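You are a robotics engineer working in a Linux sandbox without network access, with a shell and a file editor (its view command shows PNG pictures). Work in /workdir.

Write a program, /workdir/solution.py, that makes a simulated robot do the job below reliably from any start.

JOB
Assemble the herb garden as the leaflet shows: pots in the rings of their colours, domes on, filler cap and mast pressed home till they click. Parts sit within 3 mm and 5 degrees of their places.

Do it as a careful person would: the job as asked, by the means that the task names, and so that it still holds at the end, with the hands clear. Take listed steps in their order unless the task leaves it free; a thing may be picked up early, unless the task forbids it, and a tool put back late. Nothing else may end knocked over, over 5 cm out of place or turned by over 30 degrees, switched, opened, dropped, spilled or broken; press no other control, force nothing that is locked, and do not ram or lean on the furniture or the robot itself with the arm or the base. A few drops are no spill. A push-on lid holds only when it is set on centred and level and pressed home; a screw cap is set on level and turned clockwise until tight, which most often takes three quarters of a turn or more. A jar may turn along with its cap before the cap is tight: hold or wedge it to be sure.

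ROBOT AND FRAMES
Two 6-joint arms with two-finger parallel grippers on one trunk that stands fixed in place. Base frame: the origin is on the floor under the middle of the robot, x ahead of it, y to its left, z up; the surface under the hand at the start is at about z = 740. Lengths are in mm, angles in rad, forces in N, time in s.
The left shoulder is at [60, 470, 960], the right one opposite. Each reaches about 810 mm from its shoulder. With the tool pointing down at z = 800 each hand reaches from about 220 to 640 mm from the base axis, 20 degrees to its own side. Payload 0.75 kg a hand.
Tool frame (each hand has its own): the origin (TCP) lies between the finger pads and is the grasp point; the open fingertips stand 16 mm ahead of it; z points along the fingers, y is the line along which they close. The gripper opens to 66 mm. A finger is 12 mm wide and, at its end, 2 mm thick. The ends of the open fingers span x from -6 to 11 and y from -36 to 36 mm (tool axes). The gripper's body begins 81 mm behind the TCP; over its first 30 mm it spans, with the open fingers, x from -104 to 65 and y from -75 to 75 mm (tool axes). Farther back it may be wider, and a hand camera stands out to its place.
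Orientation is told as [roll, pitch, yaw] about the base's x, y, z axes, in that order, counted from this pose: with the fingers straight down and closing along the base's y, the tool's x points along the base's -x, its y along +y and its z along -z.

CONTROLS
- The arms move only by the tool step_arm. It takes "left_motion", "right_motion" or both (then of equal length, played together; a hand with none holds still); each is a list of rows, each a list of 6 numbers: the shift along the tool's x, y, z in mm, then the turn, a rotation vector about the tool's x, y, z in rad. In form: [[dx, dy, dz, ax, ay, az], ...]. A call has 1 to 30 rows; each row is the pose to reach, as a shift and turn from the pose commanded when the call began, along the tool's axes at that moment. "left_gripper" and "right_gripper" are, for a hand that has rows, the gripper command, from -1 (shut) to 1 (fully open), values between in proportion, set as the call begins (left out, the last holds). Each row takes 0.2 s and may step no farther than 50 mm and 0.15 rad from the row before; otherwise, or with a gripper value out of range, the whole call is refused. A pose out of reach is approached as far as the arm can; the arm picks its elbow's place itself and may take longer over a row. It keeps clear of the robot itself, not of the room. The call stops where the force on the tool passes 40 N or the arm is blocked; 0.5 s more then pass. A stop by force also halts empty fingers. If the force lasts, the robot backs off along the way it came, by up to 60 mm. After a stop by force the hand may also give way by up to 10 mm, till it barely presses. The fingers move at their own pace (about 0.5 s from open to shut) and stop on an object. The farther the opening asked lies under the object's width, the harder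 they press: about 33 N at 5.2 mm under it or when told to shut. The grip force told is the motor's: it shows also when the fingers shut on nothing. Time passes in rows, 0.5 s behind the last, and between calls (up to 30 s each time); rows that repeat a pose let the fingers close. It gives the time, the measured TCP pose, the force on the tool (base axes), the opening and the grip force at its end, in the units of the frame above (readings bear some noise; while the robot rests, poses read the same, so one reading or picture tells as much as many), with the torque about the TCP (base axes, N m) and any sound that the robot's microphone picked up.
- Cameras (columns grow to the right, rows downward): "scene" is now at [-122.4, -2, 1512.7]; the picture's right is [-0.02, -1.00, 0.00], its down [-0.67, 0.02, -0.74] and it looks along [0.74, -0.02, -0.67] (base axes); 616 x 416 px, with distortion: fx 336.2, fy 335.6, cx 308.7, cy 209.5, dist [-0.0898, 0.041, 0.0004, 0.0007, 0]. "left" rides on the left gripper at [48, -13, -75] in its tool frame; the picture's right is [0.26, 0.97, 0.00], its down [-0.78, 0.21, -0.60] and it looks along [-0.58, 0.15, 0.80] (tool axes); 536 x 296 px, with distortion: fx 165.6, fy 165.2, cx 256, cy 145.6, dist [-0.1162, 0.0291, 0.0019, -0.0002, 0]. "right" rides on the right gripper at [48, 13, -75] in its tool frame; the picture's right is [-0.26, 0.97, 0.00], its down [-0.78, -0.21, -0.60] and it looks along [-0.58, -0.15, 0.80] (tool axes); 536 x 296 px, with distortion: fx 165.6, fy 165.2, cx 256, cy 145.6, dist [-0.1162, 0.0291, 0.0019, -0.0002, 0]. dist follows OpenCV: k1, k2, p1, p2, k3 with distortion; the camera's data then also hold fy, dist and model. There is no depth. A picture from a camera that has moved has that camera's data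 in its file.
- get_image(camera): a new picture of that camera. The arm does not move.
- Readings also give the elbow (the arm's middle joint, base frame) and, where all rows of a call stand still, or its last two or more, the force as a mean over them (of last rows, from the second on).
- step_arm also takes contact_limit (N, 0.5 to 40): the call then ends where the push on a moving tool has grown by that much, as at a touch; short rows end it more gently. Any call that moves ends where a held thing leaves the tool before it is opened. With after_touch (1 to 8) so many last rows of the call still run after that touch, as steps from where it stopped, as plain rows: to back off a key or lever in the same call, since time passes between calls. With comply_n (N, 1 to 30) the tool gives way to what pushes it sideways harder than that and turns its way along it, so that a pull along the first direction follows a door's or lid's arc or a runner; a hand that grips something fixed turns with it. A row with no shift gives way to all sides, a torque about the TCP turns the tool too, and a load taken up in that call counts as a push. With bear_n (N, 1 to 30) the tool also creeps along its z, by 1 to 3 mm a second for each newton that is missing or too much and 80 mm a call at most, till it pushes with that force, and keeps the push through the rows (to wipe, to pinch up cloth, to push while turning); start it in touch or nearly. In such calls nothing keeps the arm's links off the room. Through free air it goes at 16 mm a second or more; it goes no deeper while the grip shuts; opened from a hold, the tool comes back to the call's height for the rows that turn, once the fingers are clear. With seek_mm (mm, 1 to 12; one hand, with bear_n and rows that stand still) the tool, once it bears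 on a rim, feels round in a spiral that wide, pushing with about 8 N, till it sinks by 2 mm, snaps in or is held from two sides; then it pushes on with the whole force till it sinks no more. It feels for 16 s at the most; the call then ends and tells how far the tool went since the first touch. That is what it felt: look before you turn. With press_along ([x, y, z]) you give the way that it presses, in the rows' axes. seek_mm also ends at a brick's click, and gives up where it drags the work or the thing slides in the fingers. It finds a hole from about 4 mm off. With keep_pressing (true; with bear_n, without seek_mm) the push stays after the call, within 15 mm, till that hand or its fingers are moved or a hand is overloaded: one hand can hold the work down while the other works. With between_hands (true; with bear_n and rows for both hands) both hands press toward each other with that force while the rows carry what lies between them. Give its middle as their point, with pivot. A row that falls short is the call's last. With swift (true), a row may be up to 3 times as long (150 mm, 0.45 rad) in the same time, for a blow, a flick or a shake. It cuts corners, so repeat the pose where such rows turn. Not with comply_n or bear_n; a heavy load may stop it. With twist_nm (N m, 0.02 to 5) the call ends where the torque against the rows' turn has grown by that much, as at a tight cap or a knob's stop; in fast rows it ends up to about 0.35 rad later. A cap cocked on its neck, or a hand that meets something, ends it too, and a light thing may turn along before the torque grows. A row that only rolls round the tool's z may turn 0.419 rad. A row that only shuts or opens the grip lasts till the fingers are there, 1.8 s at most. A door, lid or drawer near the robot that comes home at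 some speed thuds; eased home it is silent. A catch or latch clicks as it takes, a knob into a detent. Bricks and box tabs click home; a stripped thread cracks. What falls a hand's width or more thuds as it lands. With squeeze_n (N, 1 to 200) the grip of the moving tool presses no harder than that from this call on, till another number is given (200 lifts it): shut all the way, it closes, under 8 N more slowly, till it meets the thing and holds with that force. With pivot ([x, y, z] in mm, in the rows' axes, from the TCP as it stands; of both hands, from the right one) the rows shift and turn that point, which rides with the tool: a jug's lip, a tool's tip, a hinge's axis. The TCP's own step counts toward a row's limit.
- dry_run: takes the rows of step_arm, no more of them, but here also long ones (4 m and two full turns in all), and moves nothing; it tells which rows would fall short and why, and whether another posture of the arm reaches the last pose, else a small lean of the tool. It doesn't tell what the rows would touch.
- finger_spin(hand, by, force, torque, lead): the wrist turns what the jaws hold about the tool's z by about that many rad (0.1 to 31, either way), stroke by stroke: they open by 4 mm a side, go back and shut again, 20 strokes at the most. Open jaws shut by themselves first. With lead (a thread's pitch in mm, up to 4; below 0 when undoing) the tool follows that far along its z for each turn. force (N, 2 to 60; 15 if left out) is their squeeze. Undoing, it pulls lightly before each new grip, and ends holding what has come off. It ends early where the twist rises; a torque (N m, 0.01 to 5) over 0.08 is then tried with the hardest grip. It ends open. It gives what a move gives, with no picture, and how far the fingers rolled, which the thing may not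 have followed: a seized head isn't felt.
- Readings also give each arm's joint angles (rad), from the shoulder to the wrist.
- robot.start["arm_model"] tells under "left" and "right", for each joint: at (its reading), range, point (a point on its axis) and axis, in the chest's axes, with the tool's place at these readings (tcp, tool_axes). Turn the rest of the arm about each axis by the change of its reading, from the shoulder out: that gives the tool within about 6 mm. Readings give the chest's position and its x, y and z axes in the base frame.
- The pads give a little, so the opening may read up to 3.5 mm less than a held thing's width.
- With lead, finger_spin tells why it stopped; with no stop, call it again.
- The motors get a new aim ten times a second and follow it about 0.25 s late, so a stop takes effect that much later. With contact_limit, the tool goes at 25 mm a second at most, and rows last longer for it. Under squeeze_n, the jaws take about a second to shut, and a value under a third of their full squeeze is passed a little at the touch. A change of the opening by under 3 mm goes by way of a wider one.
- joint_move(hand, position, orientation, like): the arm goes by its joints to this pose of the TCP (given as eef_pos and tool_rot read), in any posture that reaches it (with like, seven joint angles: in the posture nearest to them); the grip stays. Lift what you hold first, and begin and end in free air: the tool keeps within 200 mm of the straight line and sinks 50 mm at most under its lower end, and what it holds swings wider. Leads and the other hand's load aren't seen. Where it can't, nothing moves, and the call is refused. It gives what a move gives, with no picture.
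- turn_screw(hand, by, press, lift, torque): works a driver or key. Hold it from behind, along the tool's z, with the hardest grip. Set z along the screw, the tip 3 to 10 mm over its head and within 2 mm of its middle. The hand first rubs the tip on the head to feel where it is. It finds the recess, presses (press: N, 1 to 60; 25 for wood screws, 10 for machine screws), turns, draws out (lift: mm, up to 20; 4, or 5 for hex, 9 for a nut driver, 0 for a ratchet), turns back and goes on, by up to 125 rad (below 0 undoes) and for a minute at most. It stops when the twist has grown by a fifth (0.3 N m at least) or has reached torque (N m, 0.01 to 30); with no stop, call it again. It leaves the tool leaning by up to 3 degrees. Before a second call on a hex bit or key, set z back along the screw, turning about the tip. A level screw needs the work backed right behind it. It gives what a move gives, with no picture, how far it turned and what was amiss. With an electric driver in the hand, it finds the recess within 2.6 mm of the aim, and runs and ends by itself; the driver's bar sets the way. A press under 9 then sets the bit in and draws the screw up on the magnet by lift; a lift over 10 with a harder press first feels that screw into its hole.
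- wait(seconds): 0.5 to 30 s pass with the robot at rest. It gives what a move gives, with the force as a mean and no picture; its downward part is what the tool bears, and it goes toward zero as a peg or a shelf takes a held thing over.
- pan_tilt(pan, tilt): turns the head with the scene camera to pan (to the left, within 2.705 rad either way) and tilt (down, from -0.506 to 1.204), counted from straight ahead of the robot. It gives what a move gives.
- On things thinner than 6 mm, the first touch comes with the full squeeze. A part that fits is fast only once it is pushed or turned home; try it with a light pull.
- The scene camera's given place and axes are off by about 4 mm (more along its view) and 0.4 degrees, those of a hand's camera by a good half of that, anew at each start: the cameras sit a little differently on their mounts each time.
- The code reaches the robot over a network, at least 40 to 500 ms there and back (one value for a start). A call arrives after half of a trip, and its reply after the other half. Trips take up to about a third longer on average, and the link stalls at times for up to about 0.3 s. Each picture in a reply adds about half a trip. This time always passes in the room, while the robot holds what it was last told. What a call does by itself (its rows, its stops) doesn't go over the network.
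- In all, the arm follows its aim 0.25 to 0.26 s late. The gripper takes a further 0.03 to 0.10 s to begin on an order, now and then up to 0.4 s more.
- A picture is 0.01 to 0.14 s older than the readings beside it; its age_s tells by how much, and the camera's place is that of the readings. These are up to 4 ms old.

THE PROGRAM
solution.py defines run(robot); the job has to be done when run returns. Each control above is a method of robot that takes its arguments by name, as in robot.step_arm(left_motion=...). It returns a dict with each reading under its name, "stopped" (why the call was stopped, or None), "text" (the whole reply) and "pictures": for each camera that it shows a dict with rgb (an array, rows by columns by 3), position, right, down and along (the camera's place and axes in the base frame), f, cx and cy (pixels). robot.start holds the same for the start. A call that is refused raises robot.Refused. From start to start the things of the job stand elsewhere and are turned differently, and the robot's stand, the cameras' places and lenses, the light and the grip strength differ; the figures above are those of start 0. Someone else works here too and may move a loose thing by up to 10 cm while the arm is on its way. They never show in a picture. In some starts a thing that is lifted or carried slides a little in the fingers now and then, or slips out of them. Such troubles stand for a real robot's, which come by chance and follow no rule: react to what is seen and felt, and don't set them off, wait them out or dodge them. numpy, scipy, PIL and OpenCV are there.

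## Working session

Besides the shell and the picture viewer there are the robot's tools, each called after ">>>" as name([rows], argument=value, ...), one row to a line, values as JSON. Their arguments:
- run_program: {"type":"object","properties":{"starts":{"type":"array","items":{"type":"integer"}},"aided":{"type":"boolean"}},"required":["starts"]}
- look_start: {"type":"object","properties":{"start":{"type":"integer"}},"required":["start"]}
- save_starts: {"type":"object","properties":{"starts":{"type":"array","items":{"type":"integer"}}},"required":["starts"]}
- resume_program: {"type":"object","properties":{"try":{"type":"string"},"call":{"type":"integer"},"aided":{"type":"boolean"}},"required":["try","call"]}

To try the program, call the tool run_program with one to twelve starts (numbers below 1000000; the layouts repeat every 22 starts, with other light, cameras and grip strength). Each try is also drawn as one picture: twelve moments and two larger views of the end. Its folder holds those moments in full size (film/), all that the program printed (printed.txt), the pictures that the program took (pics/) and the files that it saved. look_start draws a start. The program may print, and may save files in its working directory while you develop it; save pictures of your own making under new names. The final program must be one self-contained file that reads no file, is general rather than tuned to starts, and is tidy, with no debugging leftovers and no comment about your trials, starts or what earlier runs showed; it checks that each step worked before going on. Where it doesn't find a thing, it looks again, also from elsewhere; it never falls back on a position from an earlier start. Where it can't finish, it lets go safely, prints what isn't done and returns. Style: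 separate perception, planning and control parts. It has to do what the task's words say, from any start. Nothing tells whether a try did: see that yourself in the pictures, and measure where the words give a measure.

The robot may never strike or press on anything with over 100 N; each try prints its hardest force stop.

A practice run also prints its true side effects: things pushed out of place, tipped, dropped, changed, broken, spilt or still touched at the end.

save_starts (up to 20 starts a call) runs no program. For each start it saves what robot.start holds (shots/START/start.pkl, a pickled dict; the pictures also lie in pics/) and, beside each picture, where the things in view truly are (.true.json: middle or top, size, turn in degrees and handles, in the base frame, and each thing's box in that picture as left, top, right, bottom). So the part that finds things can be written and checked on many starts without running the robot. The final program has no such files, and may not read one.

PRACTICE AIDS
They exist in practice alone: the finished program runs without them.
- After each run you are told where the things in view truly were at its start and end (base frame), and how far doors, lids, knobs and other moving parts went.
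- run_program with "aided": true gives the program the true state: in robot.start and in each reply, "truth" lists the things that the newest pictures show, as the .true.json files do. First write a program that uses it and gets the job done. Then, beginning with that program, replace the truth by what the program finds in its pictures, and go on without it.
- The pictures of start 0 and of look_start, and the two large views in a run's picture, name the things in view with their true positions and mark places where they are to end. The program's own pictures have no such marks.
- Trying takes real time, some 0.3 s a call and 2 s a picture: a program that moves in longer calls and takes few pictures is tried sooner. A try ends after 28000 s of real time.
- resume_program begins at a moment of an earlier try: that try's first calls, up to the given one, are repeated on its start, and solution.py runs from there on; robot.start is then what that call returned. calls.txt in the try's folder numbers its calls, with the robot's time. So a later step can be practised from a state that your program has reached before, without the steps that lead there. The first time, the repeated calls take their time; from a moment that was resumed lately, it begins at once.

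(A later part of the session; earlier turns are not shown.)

```bash
cd /workdir; wc -l src/* dev/*.py
```

```text
   137 src/a_geometry.py
    99 src/b_shape.py
   218 src/c_parts.py
   190 src/d_view.py
    37 src/e_handcam.py
    64 src/e_layout.py
    63 src/f_kinematics.py
   141 src/g_routes.py
    51 src/h_calibration.py
   106 src/i_choices.py
   143 src/m_arm.py
   101 src/n_fitting.py
   191 src/p_job.py
    75 dev/base.py
    42 dev/bench1.py
    20 dev/cal1.py
    21 dev/cal2.py
    25 dev/cal3.py
    97 dev/devlib.py
    29 dev/e1.py
    38 dev/e2.py
    23 dev/e3.py
    25 dev/e4.py
    52 dev/e5.py
    35 dev/e6.py
    46 dev/e7.py
    52 dev/explib.py
    33 dev/finger.py
    33 dev/finger2.py
    22 dev/geo1.py
    26 dev/geo2.py
    52 dev/geo3.py
    34 dev/geo4.py
    37 dev/geo5.py
    12 dev/geo6.py
    37 dev/geo7.py
    27 dev/k1.py
    35 dev/kinfit.py
    25 dev/lag.py
    14 dev/plan1.py
    13 dev/plot.py
    11 dev/q1.py
    11 dev/q10.py
    13 dev/q11.py
     5 dev/q2.py
    27 dev/q3.py
    16 dev/q4.py
    16 dev/q5.py
     6 dev/q6.py
     5 dev/q7.py
     8 dev/q8.py
     7 dev/q9.py
    41 dev/shapefit.py
  2687 total
```

```bash
cd /workdir; cat src/a_geometry.py src/b_shape.py src/c_parts.py
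```

```text
"""Assembles the herb garden: float, deck, filler cap, pots, domes, mast, lamp.

The file has five parts: geometry, part models, perception, planning, control.
Lengths are in mm and angles in rad. A pose is a 4 x 4 matrix.
"""
import itertools

import cv2
import numpy as np
from scipy.spatial import ConvexHull
from scipy.spatial.distance import cdist
from scipy.spatial.transform import Rotation

# ======================================================================
# Geometry
# ======================================================================

TABLE_Z = 740.0
X, Y, Z = np.eye(3)
DEG = np.pi / 180
FINGERS_DOWN = np.diag([-1.0, 1, -1])


def norm(v):
    return float(np.linalg.norm(v))


def unit(v):
    v = np.asarray(v, float)
    return v / np.maximum(np.linalg.norm(v, axis=-1, keepdims=True), 1e-12)


def wrap(angle, period=2 * np.pi):
    return (angle + period / 2) % period - period / 2


def rot(vector):
    return cv2.Rodrigues(np.asarray(vector, float))[0]


def rotvec(matrix):
    return Rotation.from_matrix(matrix).as_rotvec()


def pose(position=(0, 0, 0), rotation=None):
    out = np.eye(4)
    out[:3, 3] = position
    if rotation is not None:
        out[:3, :3] = rotation
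    return out


def upright(x, y, z=TABLE_Z, yaw=0.0):
    return pose((x, y, z), rot(Z * yaw))


def leaning(position, heading, lean, spin=0.0):
    """A tool pose whose fingers lean from straight down toward the heading."""
    return pose(position, rot(Z * heading) @ rot(-Y * lean) @ rot(Z * spin) @ FINGERS_DOWN)


def inv(T):
    return pose(-T[:3, :3].T @ T[:3, 3], T[:3, :3].T)


def apply(T, points):
    return np.asarray(points, float) @ T[:3, :3].T + T[:3, 3]


def shifted(T, vector):
    return pose(T[:3, 3] + vector, T[:3, :3])


def nudged(T, twist):
    """T shifted by twist[:3] and turned about its origin by twist[3:] (outer axes)."""
    return pose(T[:3, 3] + twist[:3], rot(twist[3:]) @ T[:3, :3])


def twist_between(A, B):
    return np.r_[B[:3, 3] - A[:3, 3], rotvec(B[:3, :3] @ A[:3, :3].T)]


def yaw_of(T):
    return float(np.arctan2(T[1, 0] - T[0, 1], T[0, 0] + T[1, 1]))


def tilt_of(T):
    return float(np.arccos(np.clip(T[2, 2], -1, 1)))


def levelled(T, z=None):
    return upright(T[0, 3], T[1, 3], T[2, 3] if z is None else z, yaw_of(T))


def slack_of(shift, lift, tilt, yaw):
    """The root covariance of a pose from spreads in mm and degrees."""
    return np.diag([shift, shift, lift, tilt * DEG, tilt * DEG, yaw * DEG])


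def turn_between(a, b):
    """The smallest rotation that takes direction a to direction b."""
    axis = np.cross(a, b)
    return rot(unit(axis) * np.arctan2(norm(axis), a @ b))


class Solid:
    """A convex body, given by points on it."""

    def __init__(self, points):
        self.points = np.asarray(points, float)
        self.low, self.high = self.points.min(0), self.points.max(0)
        planes = ConvexHull(self.points).equations
        self.planes = planes[np.unique(planes.round(4), axis=0, return_index=True)[1]]

    def distance(self, points):
        """A lower bound of each point's distance; below zero inside."""
        return (points @ self.planes[:, :3].T + self.planes[:, 3]).max(-1)

    def hides(self, points, eye, grow):
        start = self.planes[:, :3] @ eye + self.planes[:, 3] - grow
        rate = (points - eye) @ self.planes[:, :3].T
        rate = np.where(np.abs(rate) < 1e-9, 1e-9, rate)
        crossing = -start / rate
        enter = np.where(rate < 0, crossing, 0.0).max(1).clip(0)
        leave = np.where(rate > 0, crossing, 1.0).min(1).clip(None, 1)
        return enter < leave


def box(xs, ys, zs):
    return Solid(list(itertools.product(xs, ys, zs)))


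def lathe(profile, centre=(0, 0)):
    """The convex body of revolution through the (radius, height) pairs."""
    turns = np.arange(16) * np.pi / 8
    return Solid([(centre[0] + r * np.cos(a), centre[1] + r * np.sin(a), z)
                  for r, z in profile for a in turns])


# ======================================================================
# Part models
# ======================================================================

# Weights on log(red, green, blue): the value drops when one leaves a face of that colour.
TINT = {
    "bright": (1.0, 1.0, 1.0),
    "dark": (-0.7, -0.7, -0.7),
    "pale": (5.0, -4.0, 0.0),
    "green": (-2.0, 2.5, -1.2),
    "yellow": (1.0, 0.7, -1.7),
    "purple": (1.0, -2.4, 1.2),
    "blue": (-1.5, 0.0, 1.5),
    "orange": (2.0, -0.8, -1.2),
    "any": (0.0, 0.0, 0.0),
}


class Shape:
    """The edges that a camera can see on a part, and the solids that make it up.

    The part's origin is the middle of its foot, with z up.
    """

    def __init__(self, spacing):
        self.spacing = spacing
        self.edges = []
        self.flanks = []
        self.solids = []

    def _add(self, points, tangents, outward, tint, weight):
        points, tangents, outward, tint = np.broadcast_arrays(
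            points, tangents, outward, np.array(TINT[tint]))
        return np.c_[points, tangents, outward, tint, np.full(len(points), weight)]

    def _segment(self, a, b, outward, tint, weight):
        a, b = np.array(a, float), np.array(b, float)
        count = max(3, int(norm(b - a) / self.spacing))
        points = a + (b - a) * (np.arange(count)[:, None] + 0.5) / count
        return self._add(points, unit(b - a), outward, tint, weight)

    def line(self, a, b, outward, tint, weight=1.0):
        """The border of a face with that tint; outward points away from the face."""
        self.edges.append(self._segment(a, b, outward, tint, weight))

    def rectangle(self, xs, ys, z, tint, side=1, corner=1.0, weight=1.0):
        """A level rectangle with the tinted face inside (side 1) or outside (side -1)."""
        for x, y, sign in zip(xs, ys, (-side, side)):
            self.line((x, ys[0] + corner, z), (x, ys[1] - corner, z), sign * X, tint, weight)
            self.line((xs[0] + corner, y, z), (xs[1] - corner, y, z), sign * Y, tint, weight)

    def circle(self, radius, z, tint, side=1, centre=(0, 0), weight=1.0):
        count = max(16, int(2 * np.pi * radius / self.spacing))
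        turns = np.arange(count) * 2 * np.pi / count
        radial = np.c_[np.cos(turns), np.sin(turns), 0 * turns]
        self.edges.append(self._add(radial * radius + (*centre, z), np.cross(Z, radial),
                                    side * radial, tint, weight))

    def flank(self, low, high, tint, centre=(0, 0), weight=1.0):
        """The two outlines of a cone between two (radius, height) pairs."""
        self.flanks.append((low, high, tint, np.array([*centre, 0.0]), weight))

    def seen_from(self, eye):
        """Rows of point, tangent, outward direction, tint and weight, and which are in sight."""
        rows = list(self.edges)
        for (r0, z0), (r1, z1), tint, centre, weight in self.flanks:
            off = eye - centre
            radius_at_eye = r0 + (r1 - r0) * (off[2] - z0) / (z1 - z0)
            spread = np.arccos(np.clip(radius_at_eye / max(norm(off[:2]), 1e-6), -1, 1))
            for sign in (-1, 1):
                angle = np.arctan2(off[1], off[0]) + sign * spread
                radial = np.array([np.cos(angle), np.sin(angle), 0])
                rows.append(self._segment(centre + radial * r0 + Z * z0, centre + radial * r1 + Z * z1,
                                          radial, tint, weight * (0.05 < spread < np.pi - 0.05)))
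        rows = np.vstack(rows)
        return rows, ~self.hides(rows[:, :3], eye, -0.4) & (rows[:, 12] > 0)

    def hull_points(self):
        """Points on the solids, close enough together to test for contact."""
        points = [solid.points for solid in self.solids]
        for solid in self.solids:
            points += [np.linspace(a, b, int(norm(b - a) / 15) + 2)
                       for a, b in itertools.combinations(solid.points, 2)
                       if len(solid.points) == 8 and np.count_nonzero(a - b) == 1]
        return np.unique(np.vstack(points), axis=0)

    def width_at(self, point, direction):
        """How thick the shape is along a line through the point."""
        steps = np.arange(-40, 40, 0.5)
        line = point + np.outer(steps, direction)
        return 0.5 * np.any([solid.distance(line) < 0 for solid in self.solids], axis=0).sum()

    def hides(self, points, eye, grow):
        hidden = np.zeros(len(points), bool)
        for solid in self.solids:
            hidden |= solid.hides(points, eye, grow)
        return hidden


# A finger as convex pieces in the tool frame, with y counted outward from its pad.
FINGER = [
    Solid([(x, y, 15.6) for x in (-1.2, 8.4) for y in (0, 3.2)]
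          + [(x, y, z) for x, z in ((-25, -52), (20, -40)) for y in (5.5, 26.5)]),
    Solid([(16 + 10.5 * np.cos(a), y, -50 + 10.5 * np.sin(a))
           for a in np.arange(12) * np.pi / 6 for y in (6.5, 26.6)]),
    box((-18.5, 19), (7, 26.5), (-85, -45)),
]


def finger_outline(opening):
    """The straight stretches of both fingers' outlines, as a hand's camera sees them."""
    shape = Shape(2.0)
    stretches = [((-1.24, -0.27, 15), (-23.81, 5.95, -48), (-1, -0.5, 0)),
                 ((-0.24, -0.27, 15.71), (7.7, -0.27, 15.71), (0, -1, 0)),
                 ((8.7, 3.04, 15), (16.29, 18.1, -22), (1, 0, 0.3)),
                 ((-18.14, 7.3, -59), (-18.14, 7.3, -66), (-1, -0.5, 0)),
                 ((25.52, 14, -44), (25.52, 25, -44), (1, 0, 1))]
    for mirror in ((1, 1, 1), (1, -1, 1)):
        for a, b, outward in stretches:
            shape.line((a + Y * opening / 2) * mirror, (b + Y * opening / 2) * mirror,
                       np.multiply(outward, mirror), "dark")
    return shape


RIM_Z = 72.0
LEDGE_Z = 62.0
GAUGE_XY = (104.0, 30.0)
SOCKET_XY = (0.0, 88.0)
NECK_XY = (104.0, -28.0)
RING_XY = {"green": (-92.0, 14.0), "yellow": (-26.0, 14.0), "purple": (40.0, 14.0)}
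DECK_TOP = 6.0
HANDLE_XY = (-26.0, -40.0)
TENON_Z = 202.5


def trough_shape():
    shape = Shape(4.0)
    shape.rectangle((-140, 140), (-70, 70), RIM_Z, "bright", corner=10)
    shape.rectangle((-133, 133), (-63, 63), RIM_Z, "bright", side=-1, corner=3)
    shape.rectangle((-140, 140), (-70, 70), 0, "pale", corner=10, weight=0.5)
    shape.line((-19, 107, RIM_Z), (19, 107, RIM_Z), Y, "bright")
    shape.rectangle((-8.5, 8.5), (79.5, 96.5), RIM_Z, "bright", side=-1, weight=2)
    shape.circle(16.2, 22.4, "bright", side=-1, centre=GAUGE_XY, weight=0.5)
    shape.circle(19.2, 22.4, "bright", centre=GAUGE_XY, weight=0.5)
    for side in (1, -1):
        shape.line((19 * side, 72, RIM_Z), (19 * side, 107, RIM_Z), side * X, "bright")
        for thickness, top in ((7, RIM_Z), (13, LEDGE_Z)):
            shape.solids += [box((140 * side, (140 - thickness) * side), (-70, 70), (0, top)),
                             box((-140, 140), (70 * side, (70 - thickness) * side), (0, top))]
    shape.solids += [box((-139, 139), (-69, 69), (-1, 3)), box((-19, 19), (70, 107), (0, RIM_Z))]
    return shape


def deck_shape():
    shape = Shape(4.0)
    shape.rectangle((-132, 132), (-62, 62), DECK_TOP, "pale")
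    for colour, centre in RING_XY.items():
        shape.circle(32, DECK_TOP, colour, centre=centre)
        shape.circle(25.2, DECK_TOP, colour, side=-1, centre=centre, weight=0.5)
    shape.circle(7, DECK_TOP, "bright", side=-1, centre=GAUGE_XY)
    shape.circle(9, DECK_TOP + 12, "bright", side=-1, centre=NECK_XY)
    x, y = HANDLE_XY
    shape.solids += [box((x - 30, x + 30), (y - 6, y + 6), (DECK_TOP, 30)),
                     box((-132, 132), (-62, 62), (0, DECK_TOP - 0.1))]
    return shape


def pot_shape(colour):
    shape = Shape(2.5)
    shape.circle(27.5, 57.5, "any")
    shape.circle(24.5, 58, "dark")
    shape.circle(27.5, 46, "any", weight=0.5)
    shape.circle(19.2, 0, colour)
    shape.flank((27.5, 46), (27.5, 57.5), colour)
    shape.flank((19.2, 0), (23.1, 46), colour)
    shape.solids += [lathe([(27.5, 46), (27.5, 58)]), lathe([(19.2, 0), (23.1, 46)]),
                     lathe([(8, 58), (15, 63), (15, 70), (8, 75)])]
    return shape


def cap_shape():
    shape = Shape(2.0)
    shape.circle(18, 0, "blue")
    shape.circle(17.5, 17, "any")
    shape.flank((18, 0), (18, 16), "blue")
    shape.solids += [lathe([(18, 0), (18, 16), (17.5, 17)])]
    return shape


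def float_shape():
    shape = Shape(2.0)
    shape.circle(15, 0, "orange")
    shape.circle(15, 18, "any")
    shape.flank((15, 0), (15, 18), "orange")
    shape.flank((5, 18), (5, 66), "any")
    shape.flank((5, 66), (5, 78), "orange")
    shape.solids += [lathe([(15, 0), (15, 18)]), lathe([(5, 0), (5, 82)])]
    return shape


def dome_shape():
    shape = Shape(2.0)
    shape.circle(8.7, 43, "bright", weight=1.5)
    shape.circle(8.7, 39.3, "bright")
    shape.circle(24, 8, "bright")
    shape.circle(22.3, 10.5, "bright", side=-1)
    shape.circle(22.6, 0, "any", weight=0.3)
    shape.solids += [lathe([(22.3, 0), (22.3, 30), (8, 39)]), lathe([(8.7, 39.3), (8.7, 43)])]
    return shape


def mast_shape():
    shape = Shape(4.0)
    for a, b in itertools.product((1, -1), (1, -1)):
        shape.line((a * 7.9, b * 7.9, 3), (a * 7.9, b * 7.9, 201), (a, b, 0), "any")
        shape.line((a * 5.8, b * 5.8, 204), (a * 5.8, b * 5.8, 227), (a, b, 0), "dark", weight=2)
    shape.rectangle((-7.9, 7.9), (-7.9, 7.9), 2.5, "any", weight=2)
    shape.rectangle((-7.9, 7.9), (-7.9, 7.9), TENON_Z, "any")
    shape.rectangle((-5.2, 5.2), (-5.2, 5.2), 230, "dark", weight=2)
    shape.solids += [box((-7.9, 7.9), (-7.9, 7.9), (2.5, TENON_Z)), box((-5.8, 5.8), (-5.8, 5.8), (0, 229.5))]
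    return shape


def holder_shape():
    shape = Shape(4.0)
    shape.rectangle((-35, 35), (-35, 35), 40, "any")
    shape.rectangle((-35, 35), (-35, 35), 0, "pale")
    shape.solids += [box((-35, 35), (-35, 35), (0, 40))]
    return shape


def lamp_shape():
    shape = Shape(3.0)
    for z in (1.2, 15.3):
        shape.rectangle((-110, 110), (-54.8, -16.3), z, "dark", corner=5)
    for z in (0, 30):
        shape.rectangle((-16, 16), (23.5, 55.5), z, "dark", weight=2)
    for a, b in itertools.product((1, -1), (1, -1)):
        shape.line((a * 16, 39.5 + b * 16, 0), (a * 16, 39.5 + b * 16, 30), (a, b, 0), "dark", weight=2)
    for side, z in itertools.product((1, -1), (0.3, 17.3)):
        shape.line((side * 11.8, -15, z), (side * 11.8, 23, z), side * X, "dark")
    shape.circle(5.8, 16, "bright", centre=(88, -35.4))
    shape.solids += [box((-110, 110), (-54.8, -16.3), (1.2, 15.3)), box((-16, 16), (23.5, 55.5), (0, 30)),
                     box((-11.8, 11.8), (-17, 24), (0.3, 17.3))]
    return shape


def block_shape(*solids):
    shape = Shape(1.0)
    shape.solids += solids
    return shape


def hand_shape(opening):
    return block_shape(box((-40, 40), (-75, 75), (-111, -81)), box((-104, 65), (-35, 35), (-220, -81)),
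                       *(Solid((piece.points + Y * opening / 2) * (1, side, 1)) for piece in FINGER for side in (1, -1)))


STAND = block_shape(box((-400, 165), (-400, 400), (0, 915)))
TROUGH = trough_shape()
DECK = deck_shape()
POTS = {colour: pot_shape(colour) for colour in RING_XY}
CAP = cap_shape()
FLOAT = float_shape()
DOME = dome_shape()
MAST = mast_shape()
HOLDER = holder_shape()
LAMP = lamp_shape()

PINCH = np.array([3.0, 0, 9.0])


def grips_at(point, leans, heading=0.0):
    """Tool poses that pinch at the point, one for each lean (degrees), the best first."""
    return [leaning(point, heading, lean * DEG) @ pose(-PINCH) for lean in leans]


class Part:
    """How a part is held and where it goes.

    It looks the same after a turn by 1 / folds, sits at `seat` on its base,
    and first meets the base when it is `entry` above that seat.
    Where it hides its seat from the hand that holds it, the other hand watches the point `watch`.
    A tight part without a lead-in goes in corner first: `corner` gives that corner's
    x and y, and how far above the seat it meets the hole.
    """

    def __init__(self, shape, hand, grips, folds, base, seat, entry, watch=None, corner=None, clicks=False):
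        self.shape, self.hand, self.grips = shape, hand, grips
        self.turns = [upright(0, 0, 0, 2 * np.pi * k / folds) for k in range(folds)]
        self.base, self.seat, self.entry = base, pose(seat), entry
        self.watch, self.corner, self.clicks = watch, corner, clicks


def grip_width(shape, grip):
    return shape.width_at(apply(grip, PINCH), grip[:3, 1])


ROUND = 24
PARTS = {
    "float": Part(FLOAT, "right", grips_at((0, 0, 70), (20, 30, 10, 40, 50)), ROUND, "trough", (*GAUGE_XY, 10), 12),
    "deck": Part(DECK, "left", grips_at((*HANDLE_XY, 18), (15, 25, 5, 35)), 1, "trough", (0, 0, LEDGE_Z), 30,
                 watch=(80, 10, 15), corner=(132, 62, 10)),
    "cap": Part(CAP, "right", grips_at((0, 0, 12), (15, 25, 5, 35, 45)), ROUND, "deck", (*NECK_XY, 6.3), 12,
                clicks=True),
    **{colour + " pot": Part(POTS[colour], "right", grips_at((0, 0, 55), (25, 35, 15, 45, 5)), ROUND,
                             "deck", (*xy, -40), 46) for colour, xy in RING_XY.items()},
    **{colour + " dome": Part(DOME, "right", grips_at((0, 0, 22), (25, 35, 15, 45, 5)), ROUND,
                              "deck", (*xy, 10), 8, corner=(-16, 16, 8)) for colour, xy in RING_XY.items()},
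    "mast": Part(MAST, "right", grips_at((0, 0, 170), (45, 40, 50, 58)), 4, "trough", (*SOCKET_XY, 22), 50,
                 watch=(0, 0, 58), clicks=True),
    "lamp": Part(LAMP, "left", grips_at((0, 4, 11), (45, 40, 50, 35, 55), np.pi / 2)
                 + grips_at((-25, -35.5, 10), (35, 42, 25)), 1, "mast", (0, -39.5, TENON_Z), 28, watch=(0, 39.5, 15)),
}
SHAPES = {"trough": TROUGH, "holder": HOLDER, **{name: part.shape for name, part in PARTS.items()}}
```

```bash
cd /workdir; cat src/d_view.py src/e_handcam.py src/e_layout.py src/f_kinematics.py
```

```text
# ======================================================================
# Perception
# ======================================================================

class View:
    """One picture, the pose of its camera, and what stands in front of the things."""

    def __init__(self, picture, camera=None):
        self.rgb = np.asarray(picture["rgb"], np.float32)
        self.light = (self.rgb / 255) ** 2
        self.camera = self.camera_of(picture) if camera is None else camera
        self.focal = np.array([picture["f"], picture.get("fy", picture["f"])], float)
        self.centre = np.array([picture["cx"], picture["cy"]], float)
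        self.dist = np.array(picture.get("dist", np.zeros(5)), float)
        self.blocked = np.zeros(self.rgb.shape[:2], bool)
        self.screens = []

    @staticmethod
    def camera_of(picture):
        u, _, v = np.linalg.svd(np.column_stack([picture[k] for k in ("right", "down", "along")]))
        return pose(picture["position"], u @ v)

    @property
    def eye(self):
        return self.camera[:3, 3]

    def project(self, points):
        local = (points - self.eye) @ self.camera[:3, :3]
        flat = (local[..., :2] / np.maximum(local[..., 2:], 1e-3)).clip(-4, 4)
        x, y = flat[..., 0], flat[..., 1]
        k1, k2, p1, p2, k3 = self.dist
        r2 = x * x + y * y
        gain = 1 + r2 * (k1 + r2 * (k2 + r2 * k3))
        return self.centre + self.focal * np.stack([x * gain + 2 * p1 * x * y + p2 * (r2 + 2 * x * x),
                                                    y * gain + 2 * p2 * x * y + p1 * (r2 + 2 * y * y)], -1)

    def on_plane(self, pixels, z):
        """Where the rays through the pixels meet the level plane at height z."""
        flat = (np.asarray(pixels, float).reshape(-1, 1, 2) - self.centre) / self.focal
        flat = cv2.undistortPointsIter(flat, np.eye(3), self.dist, None, None, (1, 30, 0))[:, 0]
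        rays = np.c_[flat, np.ones(len(flat))] @ self.camera[:3, :3].T
        return self.eye + rays * (z - self.eye[2]) / np.minimum(rays[:, 2:], -1e-3)

    def is_open(self, pixels):
        column, row = np.moveaxis(np.rint(pixels).astype(int), -1, 0)
        height, width = self.blocked.shape
        inside = (column > 1) & (column < width - 2) & (row > 1) & (row < height - 2)
        return inside & ~self.blocked[row.clip(0, height - 1), column.clip(0, width - 1)]

    def sample(self, image, pixels):
        shape = pixels.shape[:-1]
        grid = pixels.astype(np.float32).reshape(len(pixels), -1, 2)
        values = cv2.remap(image, grid, None, cv2.INTER_LINEAR, borderMode=cv2.BORDER_REPLICATE)
        return values.reshape(*shape, *image.shape[2:])


class Outline:
    """The edge points of a posed shape that a view can show."""

    def __init__(self, view, shape, T):
        self.view, self.T = view, T
        rows, seen = shape.seen_from(apply(inv(T), view.eye))
        points = apply(T, rows[:, :3])
        seen &= view.is_open(view.project(points))
        for screen, where in view.screens:
            back = inv(where)
            seen &= ~screen.hides(apply(back, points), apply(back, view.eye), 1.0)
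        self.index = np.flatnonzero(seen)
        rows, self.points = rows[seen], points[seen]
        self.tint, self.weight = rows[:, 9:12], rows[:, 12]
        self.pixels = view.project(self.points)
        self.flow = np.stack([view.project(self.points + 0.05 * a) - self.pixels for a in (X, Y, Z)], -1) / 0.05
        tangent, outward = (np.einsum("nij,nj->ni", self.flow, rows[:, k:k + 3] @ T[:3, :3].T) for k in (3, 6))
        normal = unit(tangent[:, ::-1] * (1, -1))
        self.normal = normal * np.where((normal * outward).sum(1) < 0, -1, 1)[:, None]

    def __len__(self):
        return len(self.points)

    def jacobian(self):
        """How far each point moves across its edge for a small twist of the pose."""
        push = np.einsum("ni,nij->nj", self.normal, self.flow)
        return np.c_[push, np.cross(self.points - self.T[:3, 3], push)]

    def responses(self, reach):
        """Offsets across the edge, and at each one the edge's likeness and slope."""
        offsets = np.arange(-reach - 2, reach + 2.01, 0.5)
        line = self.pixels[:, None] + offsets[:, None] * self.normal[:, None]
        along = self.normal[:, None, ::-1] * (0.7, -0.7)
        light = sum(self.view.sample(self.view.light, line + k * along) for k in (-1, 0, 1)) / 3
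        log = np.log(255 * np.sqrt(light) + 12)
        step = log[:, :-4] - log[:, 4:]
        drop = np.einsum("nsc,nc->ns", step, self.tint)
        drop = np.where(self.tint.any(1)[:, None], drop, 1.5 * np.linalg.norm(step, axis=2))
        likeness = (drop / (np.abs(drop) + 0.4)).clip(0) * self.view.is_open(line[:, 2:-2])
        slope = np.linalg.norm(light[:, 1:-3] - light[:, 3:-1], axis=2)
        level = np.sqrt(light[:, 2:-2].mean(2)) + 0.03
        return offsets[2:-2], likeness * slope / (slope + 0.05 * level), slope

    def match(self, reach):
        """The offset of the likeliest edge within reach of each point, and how clear it is."""
        offsets, likeness, slope = self.responses(reach)
        before, here, after = slope[:, :-2], slope[:, 1:-1], slope[:, 2:]
        clarity = likeness[:, 1:-1] * ((here >= before) & (here > after))
        best = (clarity * np.exp(-0.5 * (offsets[1:-1] / reach) ** 2)).argmax(1)
        at = np.arange(len(best)), best
        bend = np.minimum(before[at] - 2 * here[at] + after[at], -1e-6)
        return offsets[1:-1][best] + (0.25 * (before[at] - after[at]) / bend).clip(-0.3, 0.3), clarity[at]


class Fit:
    """A pose, its root covariance, and the share and number of edge points that bear it out."""

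    def __init__(self, T, slack, support=0.0, count=0):
        self.T, self.slack, self.support, self.count = T, slack, support, count

    def carrying(self, relative, play):
        """What to expect of a thing that sits on this one, with some play."""
        T = self.T @ relative
        lever = np.eye(6)
        lever[:3, 3:] = np.cross(T[:3, 3] - self.T[:3, 3], np.eye(3))
        slack = lever @ self.slack
        return Fit(T, np.linalg.cholesky(slack @ slack.T + play @ play.T))


def refine(views, shape, start, prior, reaches=(4, 3, 2, 1.5, 1.5)):
    """Fit the shape's edges from the start pose on, held loosely to the prior."""
    T, fit = start, prior
    stiffness = np.linalg.inv(prior.slack @ prior.slack.T)
    for reach in reaches:
        outlines = [o for o in (Outline(view, shape, T) for view in views) if len(o)]
        if sum(map(len, outlines)) < 8:
            return Fit(prior.T, prior.slack)
        offset, clarity = np.hstack([o.match(reach) for o in outlines])
        jacobian = np.vstack([o.jacobian() for o in outlines])
        weight = np.hstack([o.weight for o in outlines])
        pull, step = stiffness @ twist_between(T, prior.T), np.zeros(6)
        for width in np.geomspace(reach * 0.6, max(0.4, reach * 0.25), 4):
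            miss = offset - jacobian @ step
            trust = weight * clarity * (clarity > 0.08) / (1 + (miss / width) ** 2) ** 2 / 0.6 ** 2
            normal = jacobian.T @ (jacobian * trust[:, None]) + stiffness
            step = np.linalg.solve(normal, jacobian.T @ (trust * offset) + pull)
        T = nudged(T, step)
        good = (clarity > 0.15) & (np.abs(offset - jacobian @ step) < 0.9)
        slack = np.linalg.cholesky(np.linalg.inv(0.3 * normal + 0.7 * stiffness))
        fit = Fit(T, slack, float(weight @ good / weight.sum()), int(good.sum()))
    return fit


def likely_starts(views, shape, prior, slack, count=4):
    """The few poses around the prior whose edges the pictures bear out best, by a random search."""
    draws = np.random.default_rng(0).normal(size=(3000, 6)) * np.linspace(0.2, 1.3, 3000)[:, None]
    tables = []
    for outline in (Outline(view, shape, prior) for view in views):
        if len(outline):
            gain = outline.jacobian() @ slack
            reach = int(np.clip(3 * np.linalg.norm(gain, axis=1).max(), 4, 40))
            table = cv2.GaussianBlur(outline.responses(reach)[1].astype(np.float32), (9, 1), 1.6)
            tables.append((gain, table * outline.weight[:, None]))
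    if not tables:
        return [prior]

    def merit(samples):
        total = -0.1 * (samples ** 2).sum(1)
        for gain, table in tables:
            cell = np.rint(2 * samples @ gain.T + table.shape[1] // 2).astype(int).clip(0, table.shape[1] - 1)
            total += table[np.arange(len(table)), cell].sum(1)
        return total

    leaders = draws[np.argsort(-merit(draws))[:12]]
    for scale in (0.5, 0.3, 0.15, 0.08):
        trials = leaders[:, None] + scale * draws[::30]
        leaders = trials[np.arange(12), merit(trials.reshape(-1, 6)).reshape(12, -1).argmax(1)]
    gain, chosen = np.vstack([gain for gain, _ in tables]), []
    for leader in leaders[np.argsort(-merit(leaders))]:
        if all(np.abs(gain @ (leader - other)).mean() > 1.2 for other in chosen):
            chosen.append(leader)
    return [nudged(prior, slack @ leader) for leader in chosen[:count]]


def locate(views, shape, prior):
    """The best fit of the shape near the prior."""
    def merit(fit):
        stray = np.linalg.solve(prior.slack, twist_between(prior.T, fit.T))
        return fit.support - 0.003 * stray @ stray

    starts = [prior.T] + likely_starts(views, shape, prior.T, prior.slack)
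    return max((refine(views, shape, start, prior) for start in starts), key=merit)


class HandCamera:
    """Knows where a hand's camera truly sits on the gripper and which pixels the fingers hide."""

    def __init__(self, picture, tool, opening):
        self.given = inv(tool) @ View.camera_of(picture)
        view = View(picture, self.given)
        fingers = locate([view], finger_outline(opening), Fit(np.eye(4), slack_of(2, 2.4, 0.2, 0.2)))
        self.mount = inv(fingers.T) @ self.given if fingers.support > 0.6 else self.given
        self.size = view.rgb.shape[1::-1]
        pixels = np.stack(np.meshgrid(*(np.arange(0.5, n, 2) for n in self.size)), -1)
        view.camera = pose(rotation=rot(X * np.pi))
        self.rays = apply(self.mount @ view.camera, view.on_plane(pixels, -200))
        self.masks = {}

    def finger_mask(self, opening):
        opening = round(opening)
        if opening not in self.masks:
            hidden = np.zeros(len(self.rays), bool)
            for mirror, piece in itertools.product(((1, 1, 1), (1, -1, 1)), FINGER):
                hidden |= piece.hides(self.rays * mirror - Y * opening / 2,
                                      self.mount[:3, 3] * mirror - Y * opening / 2, 0.3)
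            small = hidden.reshape(-1, self.size[0] // 2).astype(np.uint8)
            self.masks[opening] = cv2.dilate(cv2.resize(small, self.size, interpolation=cv2.INTER_NEAREST),
                                             np.ones((3, 3))) > 0
        return self.masks[opening]

    def read_tool(self, picture):
        """The pose that the arm's readings gave the tool when the picture was taken."""
        return View.camera_of(picture) @ inv(self.given)

    def view(self, picture, tool, opening):
        view = View(picture, tool @ self.mount)
        view.blocked = self.finger_mask(opening)
        view.tool = tool
        return view


class Layout:
    """Where each thing is believed to be, and which parts are fitted."""

    TOOL_SLACK = slack_of(2.0, 2.0, 0.7, 0.7)
    PLAY = slack_of(0.7, 0.3, 0.3, 0.3)
    ASKEW = slack_of(4.0, 4.0, 6.0, 4.0)

    def __init__(self):
        self.where = {}
        self.fitted = []

    def things(self, *without):
        return [(SHAPES[name], T) for name, T in self.where.items() if name not in without]

    def seat(self, name):
        return self.where[PARTS[name].base] @ PARTS[name].seat

    def put(self, name, T):
        """Note a thing's pose; the fitted parts move with the trough."""
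        if name == "trough":
            for rider in self.fitted:
                self.where[rider] = T @ inv(self.where[name]) @ self.where[rider]
        self.where[name] = T

    def correct(self, name, T):
        """Take over a sighting's place and heading; the thing rests as it did."""
        old = self.where[name]
        turn = rot(Z * twist_between(old, T)[5])
        self.put(name, pose((*T[:2, 3], old[2, 3]), turn @ old[:3, :3]))

    def expected(self, view, name, doubt):
        return Fit(view.tool, self.TOOL_SLACK).carrying(inv(view.tool) @ self.where[name],
                                                        slack_of(doubt, 0.1, 0.1, doubt / 3))

    def fit(self, view, name, prior, screens=()):
        view.screens = self.things(name) + list(screens)
        return locate([view], SHAPES[name], prior)

    def sight(self, view, name, doubt=2.0, screens=()):
        """Find a thing in a hand's picture, with the help of what it sits on; doubt is in mm.

        Gives None where the picture should show the thing plainly and does not.
        """
        prior = self.expected(view, name, doubt)
        if name in self.fitted:
            base = self.sight(view, PARTS[name].base, doubt, screens)
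            if base is None:
                return None
            prior = base.carrying(PARTS[name].seat, self.PLAY)
        fit = self.fit(view, name, prior, screens)
        if fit.support > 0.45 and fit.count > 20:
            return fit
        return prior if len(Outline(view, SHAPES[name], prior.T)) < 70 else None

    def track(self, view, name, prior, screens=()):
        """Find a loose or held part near where it should be, farther off if it has slid or tipped."""
        fit = self.fit(view, name, prior, screens)
        if fit.support < 0.8:
            wide = self.fit(view, name, Fit(prior.T, self.ASKEW), screens)
            if wide.support > fit.support + 0.08:
                fit = self.fit(view, name, Fit(wide.T, self.ASKEW), screens)
        return fit if fit.support > 0.35 and fit.count > 15 else None


# ======================================================================
# Planning
# ======================================================================

SHOULDER = {"left": np.array([60.0, 470.0, 960.0]), "right": np.array([60.0, -470.0, 960.0])}
UPPER_ARM = np.array([60.0, 0.0, 300.0])
FOREARM = 300.0
HAND = 200.0
FLANGE = np.array([[0.0, 0, 1], [0, 1, 0], [-1, 0, 0]])
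JOINT_LOW = np.array([-3.05, -1.81, 0.035, -3.05, -1.83, -3.05])
JOINT_HIGH = np.array([3.05, 1.22, 3.10, 3.05, 2.19, 3.05])


def chain(side, q):
    """The tool's pose, and each joint's point and axis, at the joint angles q."""
    hand = 1.0 if side == "right" else -1.0
    steps = ((hand * Z, 0.0, 0 * X), (Y, 0.0, UPPER_ARM), (Y, -np.pi / 2, FOREARM * X),
             (hand * X, 0.0, 0 * X), (Y, 0.0, 0 * X), (hand * X, 0.0, HAND * X))
    place, turn, points, axes = SHOULDER[side], np.eye(3), [], []
    for angle, (axis, zero, link) in zip(q, steps):
        points.append(place)
        axes.append(turn @ axis)
        turn = turn @ rot(axis * (angle + zero))
        place = place + turn @ link
    return pose(place, turn @ FLANGE), np.array(points), np.array(axes)


def arm_jacobian(side, q):
    tool, points, axes = chain(side, q)
    return np.vstack([np.cross(axes, tool[:3, 3] - points).T, axes.T])


def joint_angles(side, tool, near):
    """The joint angles nearest to `near` that reach the pose, or None."""
    hand = 1.0 if side == "right" else -1.0
    wrist = tool[:3, 3] - HAND * tool[:3, 2] - SHOULDER[side]
    upper, span = norm(UPPER_ARM), norm(wrist)
    if not 100 < span < upper + FOREARM:
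        return None
    crook = np.arctan2(UPPER_ARM[0], UPPER_ARM[2])
    bend = np.arccos((span ** 2 - upper ** 2 - FOREARM ** 2) / (2 * upper * FOREARM))
    lean = np.arctan2(norm(wrist[:2]), wrist[2]) - np.arctan2(FOREARM * np.sin(bend), upper + FOREARM * np.cos(bend))
    heading = np.arctan2(wrist[1], wrist[0])
    m = (rot(Z * heading) @ rot(Y * (lean + bend - np.pi / 2))).T @ tool[:3, :3] @ FLANGE.T
    options = [np.array([hand * heading, lean - crook, bend + crook,
                         hand * np.arctan2(flip * m[1, 0], -flip * m[2, 0]),
                         flip * np.arccos(np.clip(m[0, 0], -1, 1)),
                         hand * np.arctan2(flip * m[0, 1], flip * m[0, 2])]) for flip in (1, -1)]
    q = min(options, key=lambda option: norm(option - near))
    return q if (q > JOINT_LOW).all() and (q < JOINT_HIGH).all() else None


def gravity_torque(side, q, load=0.0):
    """Roughly what each joint bears (N m) of the arm's weight and of a load (N) at the tool."""
    tool, points, axes = chain(side, q)
    weights = ((2, (points[1] + points[2]) / 2, 8.0), (3, (points[2] + points[3]) / 2, 8.0),
               (6, apply(tool, (-15, 0, -115)), 7.0), (6, tool[:3, 3], load))
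    torque = np.zeros(6)
    for carriers, place, newtons in weights:
        torque[:carriers] += (np.cross(place - points, -Z * newtons) * axes).sum(1)[:carriers] / 1000
    return torque
```

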